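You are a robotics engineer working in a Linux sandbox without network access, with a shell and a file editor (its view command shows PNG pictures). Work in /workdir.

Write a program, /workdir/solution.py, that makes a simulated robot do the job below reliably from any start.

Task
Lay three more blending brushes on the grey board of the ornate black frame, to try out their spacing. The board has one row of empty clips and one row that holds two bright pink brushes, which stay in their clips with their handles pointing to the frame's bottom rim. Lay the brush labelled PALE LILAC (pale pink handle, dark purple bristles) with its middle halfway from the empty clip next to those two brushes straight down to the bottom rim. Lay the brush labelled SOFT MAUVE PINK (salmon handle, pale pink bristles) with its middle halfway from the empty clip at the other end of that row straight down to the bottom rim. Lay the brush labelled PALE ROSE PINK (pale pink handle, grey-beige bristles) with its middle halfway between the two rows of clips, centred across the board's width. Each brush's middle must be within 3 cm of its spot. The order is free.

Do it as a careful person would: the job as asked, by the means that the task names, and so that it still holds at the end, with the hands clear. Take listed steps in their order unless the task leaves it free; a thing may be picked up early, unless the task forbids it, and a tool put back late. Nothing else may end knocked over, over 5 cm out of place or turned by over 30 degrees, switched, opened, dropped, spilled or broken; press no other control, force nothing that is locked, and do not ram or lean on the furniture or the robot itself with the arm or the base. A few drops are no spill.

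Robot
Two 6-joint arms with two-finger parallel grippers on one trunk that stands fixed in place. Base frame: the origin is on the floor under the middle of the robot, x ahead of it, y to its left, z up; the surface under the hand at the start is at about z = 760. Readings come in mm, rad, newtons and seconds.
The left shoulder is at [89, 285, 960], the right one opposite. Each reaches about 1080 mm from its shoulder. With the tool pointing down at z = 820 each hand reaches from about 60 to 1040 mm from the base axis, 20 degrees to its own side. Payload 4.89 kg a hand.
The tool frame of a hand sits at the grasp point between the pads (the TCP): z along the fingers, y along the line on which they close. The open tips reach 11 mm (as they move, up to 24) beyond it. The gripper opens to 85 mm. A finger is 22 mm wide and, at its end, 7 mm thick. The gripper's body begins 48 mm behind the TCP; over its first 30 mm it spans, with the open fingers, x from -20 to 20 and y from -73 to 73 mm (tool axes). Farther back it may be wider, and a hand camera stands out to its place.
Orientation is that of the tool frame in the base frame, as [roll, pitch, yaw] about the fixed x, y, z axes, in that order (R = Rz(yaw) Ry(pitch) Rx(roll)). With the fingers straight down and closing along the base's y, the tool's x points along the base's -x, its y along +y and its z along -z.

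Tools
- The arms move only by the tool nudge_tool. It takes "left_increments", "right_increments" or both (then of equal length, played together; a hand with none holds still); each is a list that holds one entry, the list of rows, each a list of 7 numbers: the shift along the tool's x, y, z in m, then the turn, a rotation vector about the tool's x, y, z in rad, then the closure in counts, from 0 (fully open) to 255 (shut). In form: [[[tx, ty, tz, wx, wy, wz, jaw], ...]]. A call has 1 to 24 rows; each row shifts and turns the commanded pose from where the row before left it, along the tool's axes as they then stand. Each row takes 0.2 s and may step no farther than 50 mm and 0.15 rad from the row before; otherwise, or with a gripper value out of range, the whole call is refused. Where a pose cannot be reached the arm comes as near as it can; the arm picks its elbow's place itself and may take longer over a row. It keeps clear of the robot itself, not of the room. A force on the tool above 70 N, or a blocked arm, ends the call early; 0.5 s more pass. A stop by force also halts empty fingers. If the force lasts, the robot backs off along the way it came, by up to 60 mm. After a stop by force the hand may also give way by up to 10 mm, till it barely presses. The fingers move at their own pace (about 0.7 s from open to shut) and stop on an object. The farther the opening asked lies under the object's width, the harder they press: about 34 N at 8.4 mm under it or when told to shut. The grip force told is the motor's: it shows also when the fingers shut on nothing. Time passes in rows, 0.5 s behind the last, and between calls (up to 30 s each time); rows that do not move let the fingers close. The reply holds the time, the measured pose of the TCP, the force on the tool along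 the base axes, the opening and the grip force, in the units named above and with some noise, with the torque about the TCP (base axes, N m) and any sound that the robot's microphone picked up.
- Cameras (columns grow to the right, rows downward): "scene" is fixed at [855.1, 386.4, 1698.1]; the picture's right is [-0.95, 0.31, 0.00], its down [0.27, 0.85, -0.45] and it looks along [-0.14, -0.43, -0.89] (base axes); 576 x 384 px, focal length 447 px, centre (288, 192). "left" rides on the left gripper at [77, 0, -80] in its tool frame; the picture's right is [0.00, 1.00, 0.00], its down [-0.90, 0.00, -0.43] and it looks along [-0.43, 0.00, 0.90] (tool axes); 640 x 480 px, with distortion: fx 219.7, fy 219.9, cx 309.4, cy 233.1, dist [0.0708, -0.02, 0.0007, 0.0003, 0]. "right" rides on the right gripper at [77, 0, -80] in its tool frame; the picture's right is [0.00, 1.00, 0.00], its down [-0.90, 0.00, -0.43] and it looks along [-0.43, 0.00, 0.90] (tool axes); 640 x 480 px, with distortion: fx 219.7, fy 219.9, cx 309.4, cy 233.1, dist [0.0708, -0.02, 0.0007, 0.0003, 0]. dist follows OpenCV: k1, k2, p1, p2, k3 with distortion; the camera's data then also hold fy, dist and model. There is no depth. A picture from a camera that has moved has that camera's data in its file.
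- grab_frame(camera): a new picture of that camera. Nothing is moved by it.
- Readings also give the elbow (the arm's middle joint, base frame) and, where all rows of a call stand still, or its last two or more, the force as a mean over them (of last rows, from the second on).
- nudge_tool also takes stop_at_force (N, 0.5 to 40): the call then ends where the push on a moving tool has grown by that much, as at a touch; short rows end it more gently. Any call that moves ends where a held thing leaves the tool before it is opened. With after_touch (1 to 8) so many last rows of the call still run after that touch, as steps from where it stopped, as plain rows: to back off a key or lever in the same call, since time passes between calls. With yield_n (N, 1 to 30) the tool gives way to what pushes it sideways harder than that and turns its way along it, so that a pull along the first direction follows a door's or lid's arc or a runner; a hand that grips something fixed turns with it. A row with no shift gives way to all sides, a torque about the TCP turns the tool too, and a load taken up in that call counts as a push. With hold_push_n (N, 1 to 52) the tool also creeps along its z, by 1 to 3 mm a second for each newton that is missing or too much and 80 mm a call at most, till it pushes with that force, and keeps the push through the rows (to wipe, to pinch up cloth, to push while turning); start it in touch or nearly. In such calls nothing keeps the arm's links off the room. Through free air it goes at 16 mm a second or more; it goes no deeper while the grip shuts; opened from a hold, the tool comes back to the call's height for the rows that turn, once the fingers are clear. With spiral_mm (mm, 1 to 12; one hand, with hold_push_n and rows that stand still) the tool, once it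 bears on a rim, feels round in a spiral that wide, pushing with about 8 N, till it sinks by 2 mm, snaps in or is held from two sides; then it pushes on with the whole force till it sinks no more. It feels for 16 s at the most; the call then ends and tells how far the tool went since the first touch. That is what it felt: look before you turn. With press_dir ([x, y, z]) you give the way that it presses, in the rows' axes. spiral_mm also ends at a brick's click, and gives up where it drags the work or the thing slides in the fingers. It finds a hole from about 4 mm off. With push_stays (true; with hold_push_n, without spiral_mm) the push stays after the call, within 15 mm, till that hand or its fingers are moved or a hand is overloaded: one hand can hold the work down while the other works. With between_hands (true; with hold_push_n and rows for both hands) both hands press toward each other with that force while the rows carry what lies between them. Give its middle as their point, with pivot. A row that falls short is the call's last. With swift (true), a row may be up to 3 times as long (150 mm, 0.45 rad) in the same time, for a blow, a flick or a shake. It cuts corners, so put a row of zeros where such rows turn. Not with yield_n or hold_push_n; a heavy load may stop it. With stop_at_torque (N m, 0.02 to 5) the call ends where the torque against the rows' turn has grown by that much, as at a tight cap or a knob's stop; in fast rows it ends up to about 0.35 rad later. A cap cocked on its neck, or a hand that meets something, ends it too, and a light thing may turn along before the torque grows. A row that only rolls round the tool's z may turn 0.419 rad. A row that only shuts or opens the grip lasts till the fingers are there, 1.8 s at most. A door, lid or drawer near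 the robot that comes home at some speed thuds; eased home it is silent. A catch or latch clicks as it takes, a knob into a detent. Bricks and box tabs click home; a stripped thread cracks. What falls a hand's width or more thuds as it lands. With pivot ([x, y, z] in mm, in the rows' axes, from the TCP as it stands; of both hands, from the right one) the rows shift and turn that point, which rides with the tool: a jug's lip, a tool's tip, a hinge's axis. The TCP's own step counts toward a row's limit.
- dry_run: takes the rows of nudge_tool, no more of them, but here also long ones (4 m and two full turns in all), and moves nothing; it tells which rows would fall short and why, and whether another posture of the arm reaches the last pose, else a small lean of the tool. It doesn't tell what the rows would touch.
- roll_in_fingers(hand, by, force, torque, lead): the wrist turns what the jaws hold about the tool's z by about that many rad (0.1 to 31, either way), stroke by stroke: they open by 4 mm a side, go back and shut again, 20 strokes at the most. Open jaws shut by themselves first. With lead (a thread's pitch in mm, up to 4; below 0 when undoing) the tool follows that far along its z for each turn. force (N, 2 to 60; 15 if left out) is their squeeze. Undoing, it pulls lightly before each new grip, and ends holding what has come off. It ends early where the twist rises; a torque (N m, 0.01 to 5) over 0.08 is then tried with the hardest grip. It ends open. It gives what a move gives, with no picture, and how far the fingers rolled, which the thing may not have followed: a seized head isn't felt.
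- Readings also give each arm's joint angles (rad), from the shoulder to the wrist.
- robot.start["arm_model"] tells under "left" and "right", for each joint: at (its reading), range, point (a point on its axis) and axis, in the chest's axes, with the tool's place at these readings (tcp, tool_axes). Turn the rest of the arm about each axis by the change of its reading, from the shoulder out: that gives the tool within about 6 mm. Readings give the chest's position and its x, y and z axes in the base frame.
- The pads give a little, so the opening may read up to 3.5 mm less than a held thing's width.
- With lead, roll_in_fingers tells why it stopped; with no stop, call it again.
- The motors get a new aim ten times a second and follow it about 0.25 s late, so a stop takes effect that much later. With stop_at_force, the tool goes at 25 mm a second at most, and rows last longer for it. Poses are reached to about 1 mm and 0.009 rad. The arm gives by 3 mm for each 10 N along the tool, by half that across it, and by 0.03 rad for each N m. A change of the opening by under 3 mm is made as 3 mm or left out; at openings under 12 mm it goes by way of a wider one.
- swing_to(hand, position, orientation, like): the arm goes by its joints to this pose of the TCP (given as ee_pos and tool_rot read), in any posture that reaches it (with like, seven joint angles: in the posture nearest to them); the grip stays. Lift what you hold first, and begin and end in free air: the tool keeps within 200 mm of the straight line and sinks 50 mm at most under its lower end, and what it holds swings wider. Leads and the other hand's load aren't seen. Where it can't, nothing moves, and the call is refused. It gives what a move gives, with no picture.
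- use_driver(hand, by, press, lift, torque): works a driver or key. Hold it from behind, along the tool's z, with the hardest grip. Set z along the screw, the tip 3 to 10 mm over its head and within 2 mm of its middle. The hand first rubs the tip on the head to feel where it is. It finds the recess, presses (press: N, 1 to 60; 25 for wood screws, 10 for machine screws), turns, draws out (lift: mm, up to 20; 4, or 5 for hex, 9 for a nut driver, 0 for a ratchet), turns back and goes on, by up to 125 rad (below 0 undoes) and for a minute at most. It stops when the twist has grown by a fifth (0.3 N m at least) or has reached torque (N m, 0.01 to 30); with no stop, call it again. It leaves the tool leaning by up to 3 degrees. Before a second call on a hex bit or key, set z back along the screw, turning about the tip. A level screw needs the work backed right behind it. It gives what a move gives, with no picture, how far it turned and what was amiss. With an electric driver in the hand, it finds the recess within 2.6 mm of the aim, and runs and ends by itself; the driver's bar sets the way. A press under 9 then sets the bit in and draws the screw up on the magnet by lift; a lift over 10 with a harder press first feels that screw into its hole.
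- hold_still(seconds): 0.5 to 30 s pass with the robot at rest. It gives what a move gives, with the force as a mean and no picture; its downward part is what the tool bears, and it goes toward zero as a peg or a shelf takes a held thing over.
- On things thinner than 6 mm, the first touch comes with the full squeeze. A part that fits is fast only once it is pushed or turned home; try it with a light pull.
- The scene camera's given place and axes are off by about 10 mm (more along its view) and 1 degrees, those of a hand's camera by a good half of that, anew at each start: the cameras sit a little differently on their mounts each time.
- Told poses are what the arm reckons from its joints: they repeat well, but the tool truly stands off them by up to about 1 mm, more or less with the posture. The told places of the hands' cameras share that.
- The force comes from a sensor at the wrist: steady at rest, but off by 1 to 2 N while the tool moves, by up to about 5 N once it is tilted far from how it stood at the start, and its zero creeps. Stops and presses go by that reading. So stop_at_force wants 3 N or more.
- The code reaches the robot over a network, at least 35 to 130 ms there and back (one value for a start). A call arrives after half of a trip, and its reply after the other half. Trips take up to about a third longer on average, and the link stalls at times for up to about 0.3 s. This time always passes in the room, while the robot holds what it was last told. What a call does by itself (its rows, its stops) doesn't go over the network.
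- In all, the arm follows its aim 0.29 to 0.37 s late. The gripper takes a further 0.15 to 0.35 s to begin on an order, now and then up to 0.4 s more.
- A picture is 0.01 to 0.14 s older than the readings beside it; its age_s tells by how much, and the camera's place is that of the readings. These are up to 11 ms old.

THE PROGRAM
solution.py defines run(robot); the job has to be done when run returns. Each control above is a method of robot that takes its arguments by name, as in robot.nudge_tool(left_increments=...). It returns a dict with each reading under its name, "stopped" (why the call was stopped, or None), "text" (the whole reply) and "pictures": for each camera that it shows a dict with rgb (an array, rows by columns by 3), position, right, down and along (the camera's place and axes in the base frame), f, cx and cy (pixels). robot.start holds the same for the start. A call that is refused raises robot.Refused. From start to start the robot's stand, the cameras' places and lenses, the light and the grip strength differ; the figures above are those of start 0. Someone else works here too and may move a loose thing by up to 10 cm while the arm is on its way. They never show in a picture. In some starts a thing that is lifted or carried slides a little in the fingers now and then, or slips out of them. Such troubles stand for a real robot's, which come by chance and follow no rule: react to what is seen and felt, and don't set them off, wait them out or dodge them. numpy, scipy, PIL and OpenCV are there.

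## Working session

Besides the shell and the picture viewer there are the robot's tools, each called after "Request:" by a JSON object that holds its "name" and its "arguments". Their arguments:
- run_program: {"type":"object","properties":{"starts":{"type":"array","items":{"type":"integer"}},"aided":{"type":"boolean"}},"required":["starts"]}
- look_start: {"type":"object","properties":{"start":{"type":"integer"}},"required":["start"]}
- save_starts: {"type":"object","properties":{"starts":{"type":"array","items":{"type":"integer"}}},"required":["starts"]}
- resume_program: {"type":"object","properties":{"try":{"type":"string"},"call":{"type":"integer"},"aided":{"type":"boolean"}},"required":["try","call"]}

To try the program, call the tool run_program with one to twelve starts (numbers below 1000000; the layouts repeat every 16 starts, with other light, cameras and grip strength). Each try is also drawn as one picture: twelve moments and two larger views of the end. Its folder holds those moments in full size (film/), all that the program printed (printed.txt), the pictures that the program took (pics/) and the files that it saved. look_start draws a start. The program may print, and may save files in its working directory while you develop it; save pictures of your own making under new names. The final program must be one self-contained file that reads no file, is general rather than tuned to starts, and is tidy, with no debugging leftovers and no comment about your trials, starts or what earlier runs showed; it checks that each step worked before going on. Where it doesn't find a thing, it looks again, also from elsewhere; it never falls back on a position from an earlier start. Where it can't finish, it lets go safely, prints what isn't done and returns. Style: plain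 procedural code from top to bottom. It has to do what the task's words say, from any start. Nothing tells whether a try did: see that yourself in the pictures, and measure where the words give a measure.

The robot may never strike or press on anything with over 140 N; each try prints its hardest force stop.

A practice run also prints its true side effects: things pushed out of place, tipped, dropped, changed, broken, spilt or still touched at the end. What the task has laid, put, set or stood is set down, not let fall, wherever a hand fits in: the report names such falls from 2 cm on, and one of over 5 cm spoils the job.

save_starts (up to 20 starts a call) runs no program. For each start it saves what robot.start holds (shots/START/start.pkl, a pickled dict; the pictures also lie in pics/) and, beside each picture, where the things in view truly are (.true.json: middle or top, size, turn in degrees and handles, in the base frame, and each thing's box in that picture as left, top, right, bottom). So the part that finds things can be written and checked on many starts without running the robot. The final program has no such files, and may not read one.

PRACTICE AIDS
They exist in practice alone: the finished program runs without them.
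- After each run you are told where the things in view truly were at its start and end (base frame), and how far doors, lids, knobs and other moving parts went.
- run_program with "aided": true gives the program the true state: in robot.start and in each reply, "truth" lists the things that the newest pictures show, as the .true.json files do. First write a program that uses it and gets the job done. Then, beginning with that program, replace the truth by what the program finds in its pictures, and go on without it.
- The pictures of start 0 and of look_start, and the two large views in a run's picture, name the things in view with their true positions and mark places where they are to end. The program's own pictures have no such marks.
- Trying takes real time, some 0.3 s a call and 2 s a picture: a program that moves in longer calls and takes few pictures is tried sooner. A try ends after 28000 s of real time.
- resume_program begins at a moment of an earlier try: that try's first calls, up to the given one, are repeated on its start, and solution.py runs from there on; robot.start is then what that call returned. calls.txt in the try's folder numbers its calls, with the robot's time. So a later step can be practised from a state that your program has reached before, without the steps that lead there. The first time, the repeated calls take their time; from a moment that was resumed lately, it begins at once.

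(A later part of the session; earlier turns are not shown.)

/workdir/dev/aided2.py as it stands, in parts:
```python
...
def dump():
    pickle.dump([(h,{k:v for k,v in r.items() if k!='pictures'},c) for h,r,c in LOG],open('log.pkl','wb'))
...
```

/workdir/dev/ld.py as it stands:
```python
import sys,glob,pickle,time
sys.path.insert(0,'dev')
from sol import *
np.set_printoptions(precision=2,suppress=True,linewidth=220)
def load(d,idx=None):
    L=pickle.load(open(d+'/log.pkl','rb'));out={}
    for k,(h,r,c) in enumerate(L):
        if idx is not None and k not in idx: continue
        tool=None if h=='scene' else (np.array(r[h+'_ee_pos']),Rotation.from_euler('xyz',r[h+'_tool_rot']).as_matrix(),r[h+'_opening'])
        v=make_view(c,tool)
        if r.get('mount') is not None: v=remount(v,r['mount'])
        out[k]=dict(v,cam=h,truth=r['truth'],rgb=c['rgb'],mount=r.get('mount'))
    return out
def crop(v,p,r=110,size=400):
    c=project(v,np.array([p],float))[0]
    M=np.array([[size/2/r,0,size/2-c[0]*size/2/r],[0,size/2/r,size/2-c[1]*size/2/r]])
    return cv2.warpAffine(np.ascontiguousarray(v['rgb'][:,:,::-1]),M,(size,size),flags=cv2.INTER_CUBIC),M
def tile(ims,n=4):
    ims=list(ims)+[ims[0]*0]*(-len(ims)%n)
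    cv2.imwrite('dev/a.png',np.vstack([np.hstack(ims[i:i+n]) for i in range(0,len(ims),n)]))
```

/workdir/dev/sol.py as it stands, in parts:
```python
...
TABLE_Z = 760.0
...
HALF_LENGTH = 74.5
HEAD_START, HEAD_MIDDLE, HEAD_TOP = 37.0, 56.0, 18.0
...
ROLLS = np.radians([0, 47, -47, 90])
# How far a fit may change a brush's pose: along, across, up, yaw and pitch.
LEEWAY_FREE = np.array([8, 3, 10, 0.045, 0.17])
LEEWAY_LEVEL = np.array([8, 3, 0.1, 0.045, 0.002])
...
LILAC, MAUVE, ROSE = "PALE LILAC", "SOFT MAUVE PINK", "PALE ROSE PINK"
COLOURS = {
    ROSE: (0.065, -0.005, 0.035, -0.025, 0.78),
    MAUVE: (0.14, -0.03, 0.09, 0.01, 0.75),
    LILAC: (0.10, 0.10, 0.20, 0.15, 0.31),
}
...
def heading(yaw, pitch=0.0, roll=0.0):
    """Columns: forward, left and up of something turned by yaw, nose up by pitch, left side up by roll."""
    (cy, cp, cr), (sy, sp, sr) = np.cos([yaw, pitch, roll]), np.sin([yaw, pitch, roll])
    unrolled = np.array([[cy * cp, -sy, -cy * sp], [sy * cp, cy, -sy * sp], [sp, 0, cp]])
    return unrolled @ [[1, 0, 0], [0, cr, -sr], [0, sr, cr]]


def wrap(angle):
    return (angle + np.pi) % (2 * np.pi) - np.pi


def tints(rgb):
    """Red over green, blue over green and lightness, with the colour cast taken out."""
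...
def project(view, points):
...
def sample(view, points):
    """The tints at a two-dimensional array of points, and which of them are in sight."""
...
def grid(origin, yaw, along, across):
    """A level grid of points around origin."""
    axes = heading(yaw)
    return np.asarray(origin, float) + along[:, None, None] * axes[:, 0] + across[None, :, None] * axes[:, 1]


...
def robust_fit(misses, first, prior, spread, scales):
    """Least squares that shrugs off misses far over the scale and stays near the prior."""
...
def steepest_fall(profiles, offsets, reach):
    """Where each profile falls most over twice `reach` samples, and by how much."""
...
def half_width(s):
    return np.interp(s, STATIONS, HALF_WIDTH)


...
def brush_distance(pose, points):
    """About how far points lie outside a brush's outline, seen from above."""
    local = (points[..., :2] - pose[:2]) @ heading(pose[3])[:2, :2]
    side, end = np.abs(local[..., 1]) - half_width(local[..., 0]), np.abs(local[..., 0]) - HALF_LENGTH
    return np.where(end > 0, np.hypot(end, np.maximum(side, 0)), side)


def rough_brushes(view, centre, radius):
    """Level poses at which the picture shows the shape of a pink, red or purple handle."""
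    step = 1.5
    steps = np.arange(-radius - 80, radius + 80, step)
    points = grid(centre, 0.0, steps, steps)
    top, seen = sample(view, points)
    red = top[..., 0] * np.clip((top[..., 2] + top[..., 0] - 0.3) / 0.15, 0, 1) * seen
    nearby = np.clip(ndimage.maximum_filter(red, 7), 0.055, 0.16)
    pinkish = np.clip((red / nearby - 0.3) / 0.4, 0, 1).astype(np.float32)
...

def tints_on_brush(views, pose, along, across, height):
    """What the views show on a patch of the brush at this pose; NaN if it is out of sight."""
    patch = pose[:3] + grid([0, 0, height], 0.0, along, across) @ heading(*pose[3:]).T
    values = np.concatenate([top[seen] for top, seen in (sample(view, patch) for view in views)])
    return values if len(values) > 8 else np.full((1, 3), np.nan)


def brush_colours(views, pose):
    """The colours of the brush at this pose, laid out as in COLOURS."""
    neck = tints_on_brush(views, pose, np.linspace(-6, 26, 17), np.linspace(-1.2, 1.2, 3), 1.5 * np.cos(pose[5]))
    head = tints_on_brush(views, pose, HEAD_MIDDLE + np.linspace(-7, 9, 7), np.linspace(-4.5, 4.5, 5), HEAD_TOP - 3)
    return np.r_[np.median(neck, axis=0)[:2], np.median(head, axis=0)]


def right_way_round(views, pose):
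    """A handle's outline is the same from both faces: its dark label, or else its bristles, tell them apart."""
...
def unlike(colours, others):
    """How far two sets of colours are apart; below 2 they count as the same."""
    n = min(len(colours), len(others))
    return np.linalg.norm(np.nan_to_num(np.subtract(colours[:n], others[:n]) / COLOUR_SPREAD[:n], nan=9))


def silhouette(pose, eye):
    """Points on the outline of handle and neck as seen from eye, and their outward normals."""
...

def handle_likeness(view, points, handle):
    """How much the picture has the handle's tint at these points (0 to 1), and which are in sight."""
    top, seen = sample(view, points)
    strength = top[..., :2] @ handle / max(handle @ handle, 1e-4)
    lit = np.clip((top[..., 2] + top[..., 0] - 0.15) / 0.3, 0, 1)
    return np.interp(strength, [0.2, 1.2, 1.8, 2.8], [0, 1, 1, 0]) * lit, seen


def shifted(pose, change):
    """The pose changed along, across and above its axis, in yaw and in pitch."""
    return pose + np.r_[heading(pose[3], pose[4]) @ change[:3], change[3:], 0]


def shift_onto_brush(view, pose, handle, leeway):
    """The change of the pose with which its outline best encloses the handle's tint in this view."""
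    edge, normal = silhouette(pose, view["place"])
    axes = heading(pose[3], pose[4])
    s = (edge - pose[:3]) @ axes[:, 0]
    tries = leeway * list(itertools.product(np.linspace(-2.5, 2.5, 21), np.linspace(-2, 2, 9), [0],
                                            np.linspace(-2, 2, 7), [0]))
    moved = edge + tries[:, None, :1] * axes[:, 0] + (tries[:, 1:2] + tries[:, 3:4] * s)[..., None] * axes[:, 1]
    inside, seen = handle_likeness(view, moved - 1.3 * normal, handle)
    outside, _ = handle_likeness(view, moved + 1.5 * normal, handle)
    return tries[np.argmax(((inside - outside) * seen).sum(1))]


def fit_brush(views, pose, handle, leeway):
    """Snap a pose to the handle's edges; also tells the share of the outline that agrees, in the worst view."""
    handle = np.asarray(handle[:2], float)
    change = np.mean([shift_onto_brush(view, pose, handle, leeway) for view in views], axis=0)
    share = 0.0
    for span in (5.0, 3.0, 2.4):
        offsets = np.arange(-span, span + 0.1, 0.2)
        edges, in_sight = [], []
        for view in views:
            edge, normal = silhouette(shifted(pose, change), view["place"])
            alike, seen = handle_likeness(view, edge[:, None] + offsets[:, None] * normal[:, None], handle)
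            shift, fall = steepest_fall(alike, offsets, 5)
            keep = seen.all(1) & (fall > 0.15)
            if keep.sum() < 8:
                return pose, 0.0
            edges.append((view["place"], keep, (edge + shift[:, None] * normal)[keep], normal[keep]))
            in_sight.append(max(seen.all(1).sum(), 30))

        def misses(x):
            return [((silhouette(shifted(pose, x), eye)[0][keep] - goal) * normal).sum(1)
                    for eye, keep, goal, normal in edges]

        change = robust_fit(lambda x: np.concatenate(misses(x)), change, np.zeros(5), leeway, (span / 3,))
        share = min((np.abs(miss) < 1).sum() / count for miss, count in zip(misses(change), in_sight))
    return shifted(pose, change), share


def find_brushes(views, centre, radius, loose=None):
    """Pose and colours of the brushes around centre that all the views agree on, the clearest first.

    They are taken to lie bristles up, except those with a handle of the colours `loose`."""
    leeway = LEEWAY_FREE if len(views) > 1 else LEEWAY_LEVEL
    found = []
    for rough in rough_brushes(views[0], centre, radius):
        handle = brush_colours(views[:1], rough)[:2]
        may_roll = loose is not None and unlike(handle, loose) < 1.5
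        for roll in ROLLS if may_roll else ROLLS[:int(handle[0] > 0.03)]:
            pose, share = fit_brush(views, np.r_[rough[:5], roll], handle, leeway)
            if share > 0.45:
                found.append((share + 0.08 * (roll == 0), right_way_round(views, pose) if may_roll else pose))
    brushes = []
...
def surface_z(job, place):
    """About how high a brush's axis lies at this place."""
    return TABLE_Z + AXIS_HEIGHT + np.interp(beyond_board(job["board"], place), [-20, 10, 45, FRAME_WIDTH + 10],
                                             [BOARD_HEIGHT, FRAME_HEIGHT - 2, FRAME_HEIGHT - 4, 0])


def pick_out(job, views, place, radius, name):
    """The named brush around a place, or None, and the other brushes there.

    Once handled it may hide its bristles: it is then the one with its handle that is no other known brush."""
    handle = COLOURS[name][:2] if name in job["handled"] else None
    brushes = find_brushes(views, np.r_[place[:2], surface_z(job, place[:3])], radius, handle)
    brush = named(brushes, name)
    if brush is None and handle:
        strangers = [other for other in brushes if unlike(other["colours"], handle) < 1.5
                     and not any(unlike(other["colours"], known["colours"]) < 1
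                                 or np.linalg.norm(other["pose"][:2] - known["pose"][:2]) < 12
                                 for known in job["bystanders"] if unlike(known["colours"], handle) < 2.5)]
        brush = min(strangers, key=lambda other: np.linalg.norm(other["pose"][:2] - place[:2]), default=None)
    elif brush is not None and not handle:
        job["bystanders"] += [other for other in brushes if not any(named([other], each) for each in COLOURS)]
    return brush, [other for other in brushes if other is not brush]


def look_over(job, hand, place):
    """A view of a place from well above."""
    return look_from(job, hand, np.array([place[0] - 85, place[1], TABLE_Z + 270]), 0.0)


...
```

View /workdir/dev/a.png

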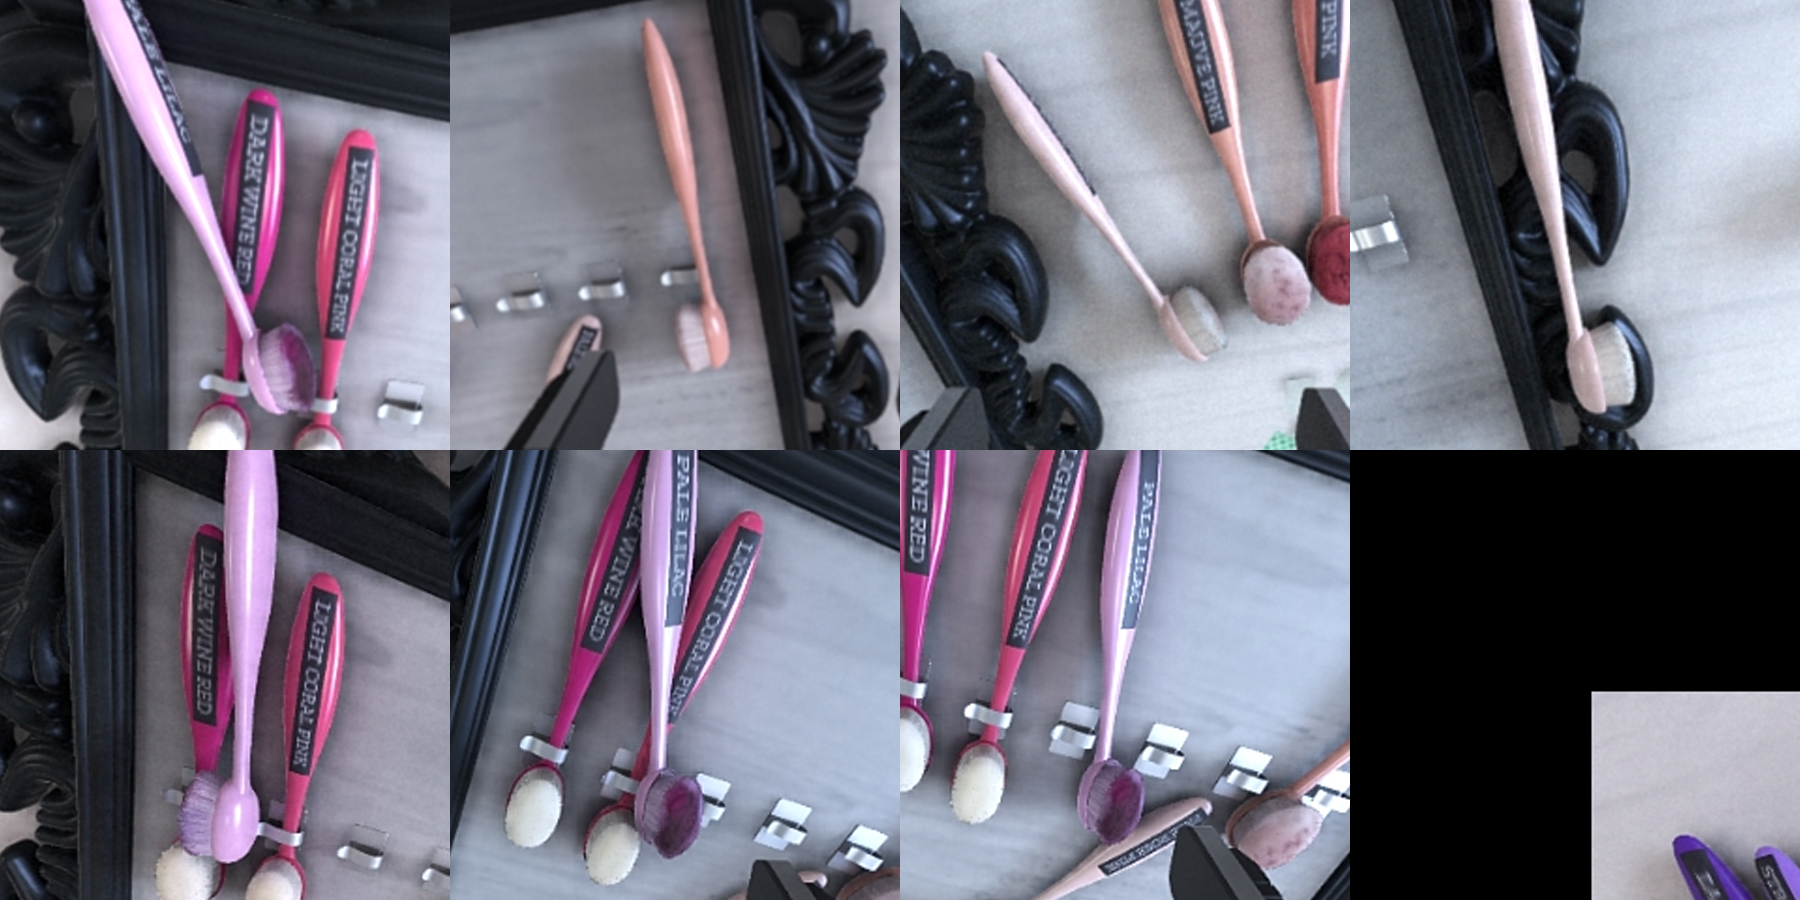

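View /workdir/start0/pics/000_scene.png

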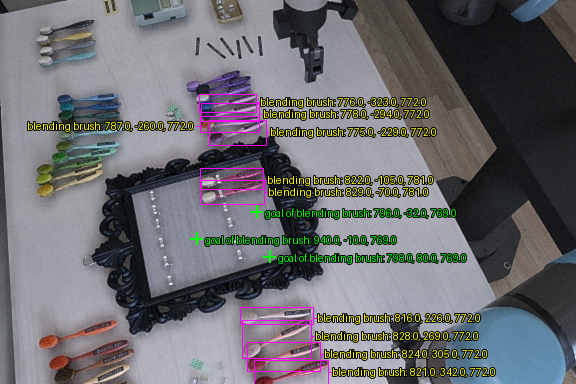

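```bash
cd /workdir && cat > dev/mkbench.py <<'E'
from ld import *
import re
cases=[]
for d in sorted(glob.glob('runs/008_*')+glob.glob('runs/007_*')+glob.glob('runs/006_*')):
    V=load(d); job=pickle.load(open(d+'/job.pkl','rb'))
    pics=[];handled=set();seen={}
    for l in open(d+'/txt.txt'):
        if ' PIC ' in l: pics.append(int(l.split()[1])); continue
        if l.startswith('  ') or l.startswith('STOP') or l.startswith('DROP'): continue
        name=ROSE if 'ROSE PINK)' in l else MAUVE if 'AUVE PINK)' in l else LILAC if 'LILAC)' in l else None
        if 'pick_up' in l and 'moved' not in l: handled.add(name)
        if 'measure_brush' in l:
            i=0
            while i<len(pics):
                v=V[pics[i]]
                if v['place'][2]>TABLE_Z+230: ks=[pics[i]]; place=v['place']+[85,0,0]; r=170; i+=1
                else:
                    ks=[pics[i+1],pics[i]]; i+=2; r=115
                    place=(V[ks[0]]['place']+V[ks[1]]['place'])/2-45*v['tool'][1][:,0]
                T=V[ks[0]]['truth'][{LILAC:0,ROSE:2,MAUVE:4}[name]]
                if T!=V[ks[-1]]['truth'][{LILAC:0,ROSE:2,MAUVE:4}[name]]: continue
                key=(name,tuple(T['centre']),len(ks)); seen[key]=seen.get(key,0)+1
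                if seen[key]>4: continue
                if '008' not in d and T['tilt']<3 and np.random.rand()<0.6: continue
                cases.append(dict(run=d[5:],ks=ks,name=name,handled=name in handled,place=place,r=r,T=T,views=[{k:x for k,x in V[k].items() if k!='tints'} for k in ks],job=dict(board=job['board'],layout=job['layout'],bystanders=job.get('bystanders',[]))))
        pics=[]
pickle.dump(cases,open('dev/bench.pkl','wb'))
print(len(cases),sum(len(c['ks'])==1 for c in cases),sum(c['T']['tilt']>20 for c in cases))
E
python3 dev/mkbench.py
cat > dev/bench.py <<'E'
from ld import *
from multiprocessing import Pool
cv2.setNumThreads(1)
C=pickle.load(open('dev/bench.pkl','rb'))
def prep(c):
    views=[dict(v,tints=tints(v['rgb'])) for v in c['views']]
    job=dict(c['job'],handled={c['name']} if c['handled'] else set(),bystanders=list(c['job']['bystanders']),laid={})
    return views,job
def one(i):
    c=C[i]; views,job=prep(c); T=c['T']; t=time.process_time()
    b,o=pick_out(job,views,c['place'],c['r'],c['name']); t=time.process_time()-t
    far=np.abs(np.array(T['centre'])-c['place'])[:2].max()
    s=f"{i} {c['run'][:3]}/{c['run'][-2:]} {c['ks']} {c['name'][5:9]} T{T['centre']} {T['yaw']}/{T['tilt']} far{far:.0f}"
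    if b is None: return ('out' if far>c['r']-10 else 'none'),s,t
    p=b['pose']; m=p[:3]+heading(*p[3:])[:,2]*6.25; e=(m-T['centre'])@heading(p[3]); dy=np.degrees(wrap(p[3]-np.radians(T['yaw'])))
    s+=f" e{e.round(0)} dy{dy:.0f} roll{np.degrees(p[5]):.0f}"
    if abs(e[0])>4 or abs(e[1])>5.5 or abs(e[2])>6+6*(len(views)==1) or abs(dy)>5+5*(T['tilt']>20):
        if len(views)==2 or np.linalg.norm(e[:2])>20 or abs(dy)>15: return 'bad',s,t
    if abs(abs(np.degrees(p[5]))-T['tilt'])>40 and len(views)==2: return 'roll',s,t
    return 'ok',s,t
if __name__=='__main__':
    idx=[int(a) for a in sys.argv[1:]] or range(len(C))
    with Pool(2) as P: R=P.map(one,idx,1)
    for k,s,t in R:
        if k not in('ok','out') or sys.argv[1:]: print(k,s)
    print({k:sum(r[0]==k for r in R) for k in set(r[0] for r in R)},'cpu',np.mean([r[2] for r in R]).round(1))
E
export OMP_NUM_THREADS=1 OPENBLAS_NUM_THREADS=1; time python3 dev/bench.py
```

```text
112 19 65
none 14 008/13 [13, 12] ROSE T[781.0, 220.0, 772.0] -11.0/0 far80
bad 21 008/13 [35, 34] MAUV T[878.0, 86.0, 780.0] -1.0/84 far21 e[-20.  14.   0.] dy-1 roll-90
none 25 008/13 [62, 61] LILA T[840.0, -111.0, 784.0] 24.0/83 far21
bad 26 008/13 [63] LILA T[840.0, -111.0, 784.0] 24.0/83 far21 e[44. 13. -3.] dy174 roll0
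bad 27 008/13 [65, 64] LILA T[840.0, -111.0, 784.0] 24.0/83 far8 e[43. 14. -0.] dy178 roll-90
bad 28 008/13 [67, 66] LILA T[840.0, -111.0, 784.0] 24.0/83 far28 e[ 0.  5. -2.] dy-171 roll-180
bad 29 008/13 [71, 70] LILA T[840.0, -111.0, 784.0] 24.0/83 far43 e[43. 12.  6.] dy174 roll0
bad 34 008/15 [14, 13] ROSE T[855.0, 205.0, 768.0] 5.0/133 far90 e[-20. -11.   6.] dy4 roll133
bad 35 008/15 [16, 15] ROSE T[855.0, 205.0, 768.0] 5.0/133 far18 e[23. -1. 10.] dy-8 roll0
bad 48 008/16 [14, 13] ROSE T[843.0, 220.0, 770.0] 19.0/90 far27 e[-19. -14.  -1.] dy2 roll90
bad 50 008/16 [20, 19] ROSE T[843.0, 220.0, 770.0] 19.0/90 far14 e[ 4. -1.  1.] dy0 roll-90
bad 53 008/16 [27] ROSE T[867.0, 153.0, 785.0] 0.0/94 far65 e[ -12. -241.  -14.] dy-7 roll-180
bad 54 008/16 [29, 28] ROSE T[867.0, 153.0, 785.0] 0.0/94 far28 e[63.  5. -1.] dy178 roll133
bad 55 008/16 [31, 30] ROSE T[867.0, 153.0, 785.0] 0.0/94 far29 e[37. 15.  1.] dy176 roll-47
bad 61 008/16 [61, 60] LILA T[803.0, -80.0, 787.0] 4.0/94 far47 e[ 24.  -3. -24.] dy177 roll-180
bad 62 008/16 [63, 62] LILA T[803.0, -80.0, 787.0] 4.0/94 far33 e[37.  9. -8.] dy6 roll-90
bad 63 008/16 [64] LILA T[803.0, -80.0, 787.0] 4.0/94 far49 e[-42.  -5.  -6.] dy-180 roll0
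bad 64 008/16 [66, 65] LILA T[803.0, -80.0, 787.0] 4.0/94 far40 e[ 38.   3. -10.] dy172 roll-133
bad 65 008/16 [67] LILA T[803.0, -80.0, 787.0] 4.0/94 far49 e[-12.  -5. -15.] dy175 roll-180
bad 66 008/16 [69, 68] LILA T[803.0, -80.0, 787.0] 4.0/94 far40 e[41.  9. -7.] dy6 roll-90
bad 67 008/16 [76, 75] ROSE T[874.0, 169.0, 785.0] 0.0/94 far10 e[ 3. 13. -1.] dy178 roll-90
bad 68 008/16 [79, 78] ROSE T[874.0, 169.0, 785.0] 0.0/94 far8 e[-42.  12.   7.] dy180 roll-47
bad 70 008/16 [82] ROSE T[874.0, 169.0, 785.0] 0.0/94 far16 e[-37.  13. -10.] dy-179 roll-47
bad 71 008/16 [84, 83] ROSE T[874.0, 169.0, 785.0] 0.0/94 far35 e[34. 16. -1.] dy176 roll-47
bad 72 008/16 [89] LILA T[803.0, -80.0, 787.0] 4.0/94 far44 e[-36.  -9.  -8.] dy179 roll47
bad 73 008/16 [94] LILA T[803.0, -80.0, 787.0] 4.0/94 far22 e[ 46.  -1. -17.] dy175 roll133
bad 74 008/16 [143] ROSE T[874.0, 169.0, 785.0] 0.0/94 far10 e[-36.  14. -12.] dy-180 roll-90
bad 84 008/19 [45, 44] LILA T[807.0, -75.0, 786.0] 22.0/37 far13 e[22.  6. -8.] dy-20 roll0
bad 85 008/19 [48, 47] LILA T[807.0, -75.0, 786.0] 22.0/37 far11 e[21. 13.  2.] dy175 roll0
bad 86 008/19 [50, 49] LILA T[807.0, -75.0, 786.0] 22.0/37 far17 e[-14.  -1.  -5.] dy5 roll-90
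bad 88 008/19 [53, 52] LILA T[807.0, -75.0, 786.0] 22.0/37 far15 e[15. 12.  3.] dy176 roll0
bad 89 008/19 [56] LILA T[807.0, -75.0, 786.0] 22.0/37 far66 e[ 25.  -2. -12.] dy178 roll-180
bad 91 008/19 [66] LILA T[807.0, -75.0, 786.0] 22.0/37 far103 e[31. 15. -6.] dy179 roll-90
bad 92 008/19 [76, 75] LILA T[824.0, -28.0, 782.0] 15.0/36 far2 e[18. 11.  1.] dy176 roll0
bad 93 008/19 [78, 77] LILA T[824.0, -28.0, 782.0] 15.0/36 far31 e[-31.   4. -12.] dy-177 roll-180
none 94 008/19 [79] LILA T[824.0, -28.0, 782.0] 15.0/36 far3
bad 95 008/19 [81, 80] LILA T[824.0, -28.0, 782.0] 15.0/36 far26 e[ -7.   4. -10.] dy-170 roll-180
bad 96 008/19 [83, 82] LILA T[824.0, -28.0, 782.0] 15.0/36 far12 e[17. 11.  2.] dy176 roll0
roll 100 008/20 [21, 20] ROSE T[986.0, -6.0, 775.0] -31.0/173 far106 e[0. 2. 1.] dy1 roll-133
bad 104 008/20 [37, 36] MAUV T[869.0, 219.0, 766.0] 1.0/173 far53 e[ 1. -6.  2.] dy1 roll133
{'roll': 1, 'out': 2, 'bad': 36, 'none': 3, 'ok': 70} cpu 2.0
real	1m54.320s
user	3m43.120s
sys	0m2.154s
```

```bash
cd /workdir && cat > dev/v2.py <<'E'
from bench import *
ims=[]
def like(top,handle,k):
    handle=np.array(handle)
    strength = top[..., :2] @ handle / max(handle @ handle, 1e-4)
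    off = np.abs(top[..., :2] @ [-handle[1],handle[0]])/np.linalg.norm(handle)
    lit = np.clip((top[..., 2] + top[..., 0] - 0.15) / 0.3, 0, 1)
    return np.interp(strength, [0.2, 1.2, 1.8, 2.8], [0, 1, 1, 0]) * lit*(np.interp(off,[0.04,0.1],[1,0]) if k else 1)
for i in map(int,sys.argv[1:]):
    c=C[i]; views,job=prep(c); v=views[0]
    st=np.arange(-100,100,0.7); pts=grid(c['T']['centre'],0,st,st); top,seen=sample(v,pts)
    ims.append(cv2.remap(np.ascontiguousarray(v['rgb'][...,::-1]),project(v,pts).astype(np.float32),None,cv2.INTER_LINEAR))
    for k in (0,1): ims.append(cv2.cvtColor((like(top,COLOURS[c['name']][:2],k)*seen*255).astype(np.uint8),cv2.COLOR_GRAY2BGR))
tile(ims,6)
E
python3 dev/v2.py 14 21 25 34 54 61 84 92
```

```text
(no output)
```

View /workdir/dev/a.png

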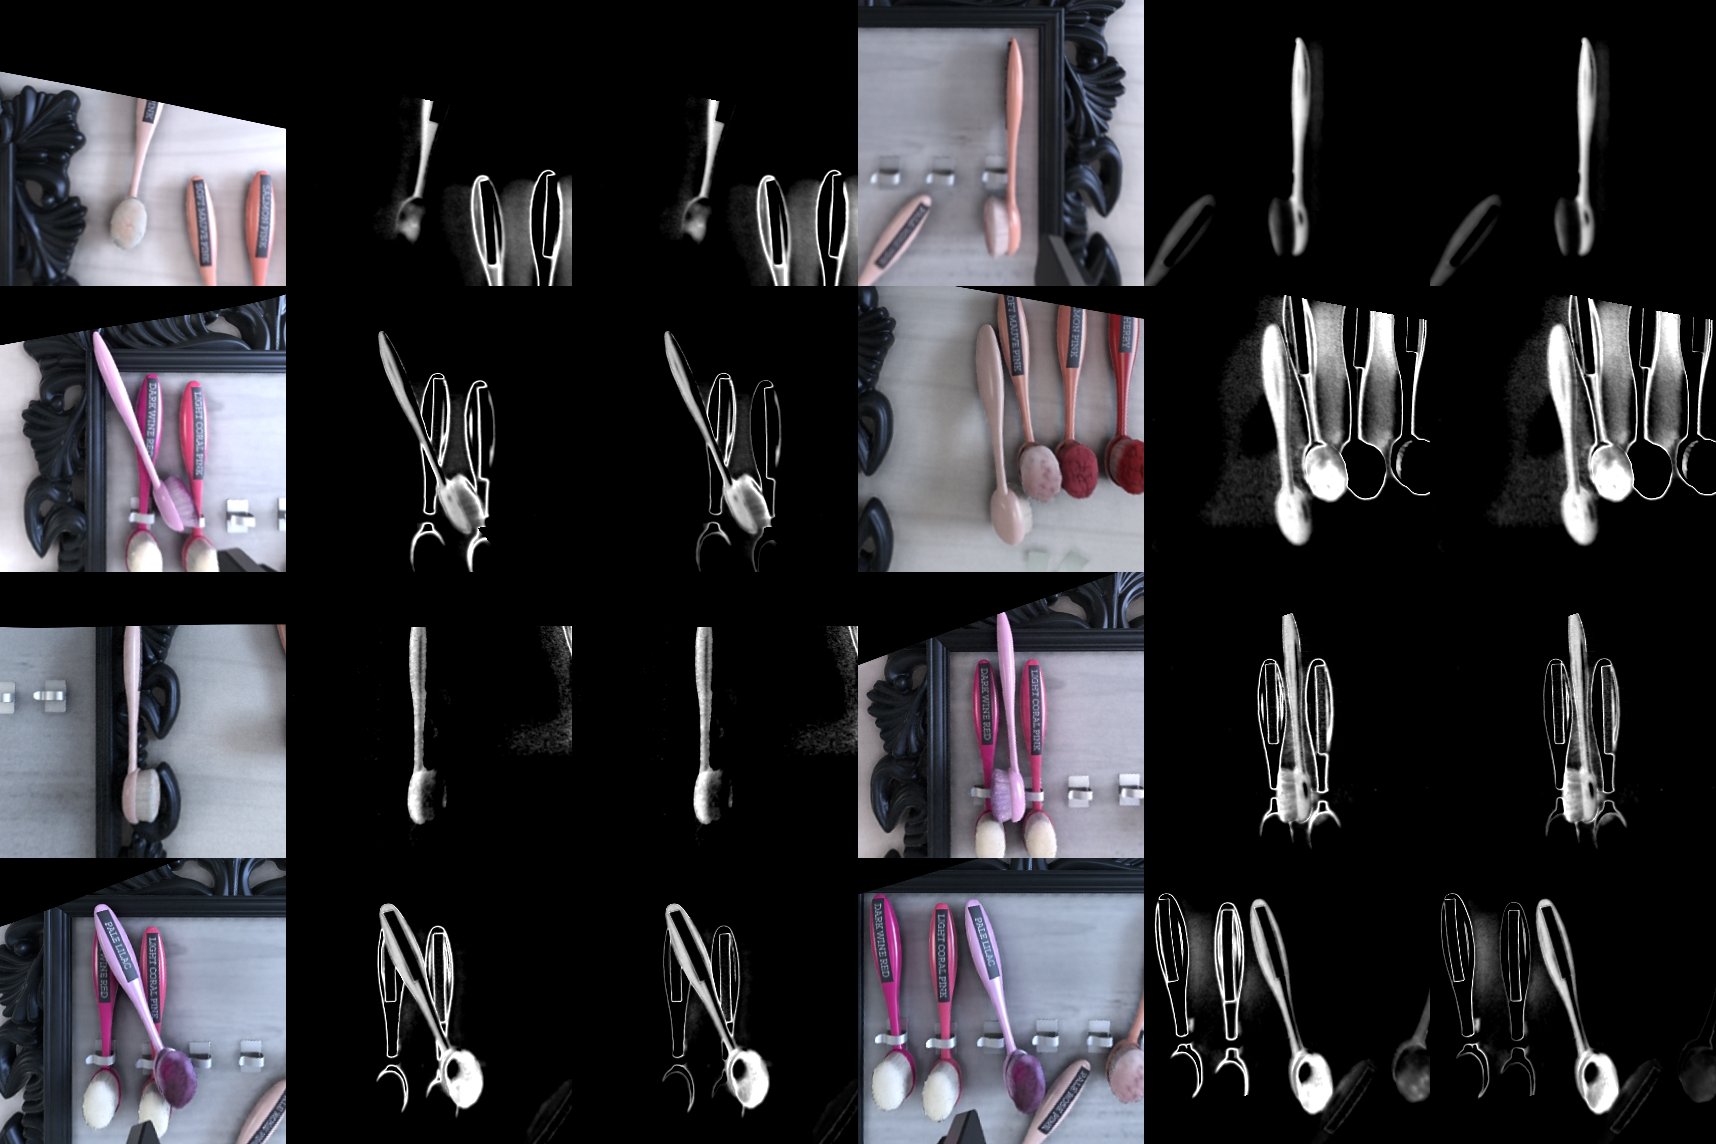

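```bash
cd /workdir && python3 - <<'E'
import re
s=open('dev/p1.py').read()
a=s.index('def rough_brushes'); b=s.index('def tints_on_brush')
s=s[:a]+'''def handle_likeness(view, points, handle):
    """How much the picture has the handle's tint at these points (0 to 1), and which are in sight."""
    top, seen = sample(view, points)
    size = max(np.hypot(*handle[:2]), 0.01)
    strength, off = np.moveaxis(top[..., :2] @ [[handle[0], -handle[1]], [handle[1], handle[0]]] / size, 2, 0)
    lit = np.clip((top[..., 2] + top[..., 0] - 0.15) / 0.3, 0, 1)
    alike = np.interp(strength / size, [0.2, 1.2, 1.8, 2.8], [0, 1, 1, 0]) * np.interp(np.abs(off), [0.04, 0.1], [1, 0])
    return alike * lit, seen


def rough_brushes(view, centre, radius, handle=None):
    """Level poses at which the picture shows the shape of a handle, the clearest first.

    With a handle's tint given, it may lie on any side; else any reddish or purple one counts that shows its label."""
    step = 1.5
    steps = np.arange(-radius - 80, radius + 80, step)
    points = grid(centre, 0.0, steps, steps)
    if handle is None:
        top, seen = sample(view, points)
        red = top[..., 0] * np.clip((top[..., 2] + top[..., 0] - 0.3) / 0.15, 0, 1) * seen
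        nearby = np.clip(ndimage.maximum_filter(red, 7), 0.055, 0.16)
        tinted = np.float32(np.clip((red / nearby - 0.3) / 0.4, 0, 1))
        dark = np.float32(np.clip((0.6 - top[..., 2]) / 0.2, 0, 1) * (1 - tinted) * seen)
    else:
        tinted = np.float32(np.multiply(*handle_likeness(view, points, handle)))
    patch = np.stack(np.meshgrid(*[np.arange(-58, 59) * step] * 2, indexing="ij"), -1)

    def mean_over(image, zone):
        return np.abs(cv2.filter2D(image, -1, np.float32(zone / zone.sum())))

    yaws = np.radians(np.arange(-180, 180, 4))
    scores = []
    for yaw in yaws:
        s, t = np.moveaxis(patch @ heading(yaw)[:2, :2], 2, 0)
        outside = np.abs(t) - half_width(s)
        neck = (mean_over(tinted, (s > -8) & (s < 34) & (outside < -0.5))
                - mean_over(tinted, (s > -8) & (s < 32) & (outside > 1.5) & (outside < 5.5)))
        if handle is None:
            body = mean_over(tinted, (s > -66) & (s < -12) & (outside < -0.3) & (np.abs(t) > 4.5))
            mark = mean_over(dark, (s > -68) & (s < -18) & (np.abs(t) < 3))
        else:
            body = mean_over(tinted, (s > -HALF_LENGTH) & (s < -12) & (outside < -0.3))
            mark = mean_over(tinted, np.hypot(s + 70, t) < 5) - mean_over(tinted, np.hypot(s + 81, t) < 5)
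        scores.append(neck * np.sqrt(body) * (0.6 + 0.4 * mark))
    score, which = np.max(scores, axis=0), np.argmax(scores, axis=0)
    score[np.abs(points[..., :2] - centre[:2]).max(-1) > radius] = 0
    least, most = (0.15, 24) if handle is None else (0.05, 4)
    poses = []
    while score.max() > least and len(poses) < most:
        at = np.unravel_index(np.argmax(score), score.shape)
        poses.append(np.r_[points[at], yaws[which[at]], 0, 0])
        score[brush_distance(poses[-1], points) < 3] = 0
    return poses


'''+s[b:]
a=s.rindex('def handle_likeness'); b=s.index('def shifted')
s=s[:a]+s[b:]
a=s.index('def fit_brush')
s=s[:a]+'''def fit_brush(views, pose, handle, leeway):
    """Snap a pose to the handle's edges; also tells the share of the outline that agrees, in the worst view."""
    changes = [shift_onto_brush(view, pose, handle, leeway) for view in views]
    share = 0.0
    for span, scales in ((5.0, (5.0, 1.7)), (3.0, (1.0,)), (2.4, (0.8,))):
        offsets = np.arange(-span, span + 0.1, 0.2)
        edges, in_sight = [], []
        for view, change in zip(views, changes):
            edge, normal = silhouette(shifted(pose, change), view["place"])
            alike, seen = handle_likeness(view, edge[:, None] + offsets[:, None] * normal[:, None], handle)
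            shift, fall = steepest_fall(alike, offsets, 5)
            keep = seen.all(1) & (fall > 0.15)
            if keep.sum() < 8:
                return pose, 0.0
            edges.append((view["place"], keep, (edge + shift[:, None] * normal)[keep], normal[keep]))
            in_sight.append(max(seen.all(1).sum(), 30))

        def misses(x):
            return [((silhouette(shifted(pose, x), eye)[0][keep] - goal) * normal).sum(1)
                    for eye, keep, goal, normal in edges]

        change = robust_fit(lambda x: np.concatenate(misses(x)), np.mean(changes, axis=0), np.zeros(5), leeway, scales)
        changes = [change] * len(views)
        share = min((np.abs(miss) < 1).sum() / count for miss, count in zip(misses(change), in_sight))
    return shifted(pose, changes[0]), share


def find_brushes(views, centre, radius):
    """Pose and colours of the brushes that lie bristles up around centre, the clearest first."""
    fits = []
    for rough in rough_brushes(views[0], centre, radius):
        handle = brush_colours(views[:1], rough)
        if handle[0] > 0.03:
            fits.append(fit_brush(views, rough, handle, LEEWAY_FREE if len(views) > 1 else LEEWAY_LEVEL))
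    brushes = []
    for pose, share in sorted(fits, key=lambda fit: -fit[1]):
        if share > 0.45 and not any(overlaps(pose, brush["pose"]) for brush in brushes):
            brushes.append({"pose": pose, "colours": brush_colours(views, pose)})
    return brushes


def has_colours(colours, name):
    """Whether these are the colours of the named brush, or the start of them."""
    return unlike(colours, COLOURS[name]) <= min(2, *(unlike(colours, other) for other in COLOURS.values()))


def find_loose(views, centre, radius, name):
    """The pose of the named brush, whichever side it has come to lie on; None if it is not there."""
    handle, leeway = COLOURS[name], LEEWAY_FREE if len(views) > 1 else LEEWAY_LEVEL
    roughs = rough_brushes(views[0], centre, radius, handle)
    fits = [fit_brush(views, np.r_[rough[:3], wrap(rough[3] + turn), 0, roll], handle, leeway)
            for rough, turn, roll in itertools.product(roughs, (0, np.pi), ROLLS)]
    refused = []
    for pose, share in sorted(fits, key=lambda fit: -fit[1] - 0.08 * (fit[0][5] == 0)):
        if share < 0.5 or any(overlaps(pose, other) for other in refused):
            continue
        pose = right_way_round(views, pose)
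        colours = brush_colours(views, pose)
        if abs(pose[5]) < 1:
            fitting = has_colours(colours, name)
        else:
            # With its bristles turned away, it shows the handle's tint from end to end.
            parts = [tints_on_brush(views, pose, s + np.linspace(-10, 10, 9), np.linspace(-1, 1, 3), 0.0)
                     for s in (-50, -30, 15, HEAD_MIDDLE)]
            fitting = all(has_colours(np.median(part, axis=0)[:2], name) for part in parts)
        if DEBUG: print('   ', pose, round(share, 2), colours, fitting, *([np.median(part, axis=0)[:2] for part in parts] if abs(pose[5]) > 1 else []))
        if fitting:
            return pose
        refused.append(pose)
    return None
DEBUG = False
'''
s=s.replace('''def handle_likeness''','''def overlaps(pose, other):
    """Whether two poses are those of one and the same brush."""
    axis = pose[:3] + np.outer(np.linspace(-60, 30, 10), heading(pose[3])[:, 0])
    return (brush_distance(other, axis) < 2).mean() >= 0.5


def handle_likeness''',1)
s=s.replace("LEEWAY_FREE = np.array([8, 3, 10, 0.045, 0.17])","LEEWAY_FREE = np.array([8, 4.5, 10, 0.055, 0.17])").replace("np.linspace(-2, 2, 9), [0],","np.linspace(-2, 2, 13), [0],")
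open('dev/p1.py','w').write(s)
s=open('dev/p2.py').read()
a=s.index('def pick_out'); b=s.index('def look_over')
s=s[:a]+'''def pick_out(job, views, place, radius, name):
    """The pose of the named brush around a place, or None, and the poses of the other brushes there."""
    centre = np.r_[place[:2], surface_z(job, place[:3])]
    brushes = find_brushes(views, centre, radius)
    if name in job["handled"]:
        pose = find_loose(views, centre, radius, name)
    else:
        pose = next((brush["pose"] for brush in brushes if has_colours(brush["colours"], name)), None)
    return pose, [brush["pose"] for brush in brushes if pose is None or not overlaps(brush["pose"], pose)]


'''+s[b:]
open('dev/p2.py','w').write(s)
s=open('dev/bench.py').read()
s=s.replace("p=b['pose'];","p=b;").replace("    with Pool","    import sol; sol.DEBUG=bool(sys.argv[1:])\n    with Pool").replace("Pool(2)","Pool(1 if sys.argv[1:] else 2)").replace("    b,o=pick","    if sys.argv[1:]: print(i,flush=True)\n    b,o=pick").replace("    far=","    sys.stdout.flush(); far=")
open('dev/bench.py','w').write(s)
E
cat dev/p1.py dev/p2.py > dev/sol.py; export OMP_NUM_THREADS=1 OPENBLAS_NUM_THREADS=1; time python3 dev/bench.py
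```

```text
bad 1 007/14 [14, 13] ROSE T[857.0, 69.0, 788.0] -74.0/6 far17 e[30.  6.  4.] dy179 roll0
none 3 007/14 [21, 20] ROSE T[929.0, -58.0, 781.0] -35.0/0 far91
none 7 007/18 [42, 41] LILA T[819.0, -79.0, 781.0] 17.0/0 far5
none 14 008/13 [13, 12] ROSE T[781.0, 220.0, 772.0] -11.0/0 far80
none 17 008/13 [20, 19] ROSE T[770.0, 242.0, 772.0] -16.0/0 far14
none 18 008/13 [24, 23] ROSE T[763.0, 245.0, 772.0] -16.0/0 far4
none 25 008/13 [62, 61] LILA T[840.0, -111.0, 784.0] 24.0/83 far21
none 27 008/13 [65, 64] LILA T[840.0, -111.0, 784.0] 24.0/83 far8
roll 34 008/15 [14, 13] ROSE T[855.0, 205.0, 768.0] 5.0/133 far90 e[0. 0. 4.] dy-0 roll-90
bad 35 008/15 [16, 15] ROSE T[855.0, 205.0, 768.0] 5.0/133 far18 e[  0. -10.  -5.] dy0 roll133
none 61 008/16 [61, 60] LILA T[803.0, -80.0, 787.0] 4.0/94 far47
bad 62 008/16 [63, 62] LILA T[803.0, -80.0, 787.0] 4.0/94 far33 e[-14.  -3.  -8.] dy178 roll-180
bad 64 008/16 [66, 65] LILA T[803.0, -80.0, 787.0] 4.0/94 far40 e[-13.  -3.  -9.] dy178 roll-180
none 66 008/16 [69, 68] LILA T[803.0, -80.0, 787.0] 4.0/94 far40
none 73 008/16 [94] LILA T[803.0, -80.0, 787.0] 4.0/94 far22
none 84 008/19 [45, 44] LILA T[807.0, -75.0, 786.0] 22.0/37 far13
none 85 008/19 [48, 47] LILA T[807.0, -75.0, 786.0] 22.0/37 far11
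none 86 008/19 [50, 49] LILA T[807.0, -75.0, 786.0] 22.0/37 far17
none 87 008/19 [51] LILA T[807.0, -75.0, 786.0] 22.0/37 far13
bad 88 008/19 [53, 52] LILA T[807.0, -75.0, 786.0] 22.0/37 far15 e[ 9. -1. -9.] dy4 roll-90
bad 90 008/19 [61] LILA T[807.0, -75.0, 786.0] 22.0/37 far77 e[  1.   8. -18.] dy-168 roll-180
none 91 008/19 [66] LILA T[807.0, -75.0, 786.0] 22.0/37 far103
none 92 008/19 [76, 75] LILA T[824.0, -28.0, 782.0] 15.0/36 far2
none 93 008/19 [78, 77] LILA T[824.0, -28.0, 782.0] 15.0/36 far31
none 94 008/19 [79] LILA T[824.0, -28.0, 782.0] 15.0/36 far3
none 95 008/19 [81, 80] LILA T[824.0, -28.0, 782.0] 15.0/36 far26
none 96 008/19 [83, 82] LILA T[824.0, -28.0, 782.0] 15.0/36 far12
roll 100 008/20 [21, 20] ROSE T[986.0, -6.0, 775.0] -31.0/173 far106 e[0. 2. 2.] dy1 roll-133
bad 104 008/20 [37, 36] MAUV T[869.0, 219.0, 766.0] 1.0/173 far53 e[ 1. -6.  2.] dy1 roll133
{'roll': 2, 'ok': 81, 'bad': 7, 'out': 2, 'none': 20} cpu 6.2
real	5m54.209s
user	11m37.254s
sys	0m4.527s
```

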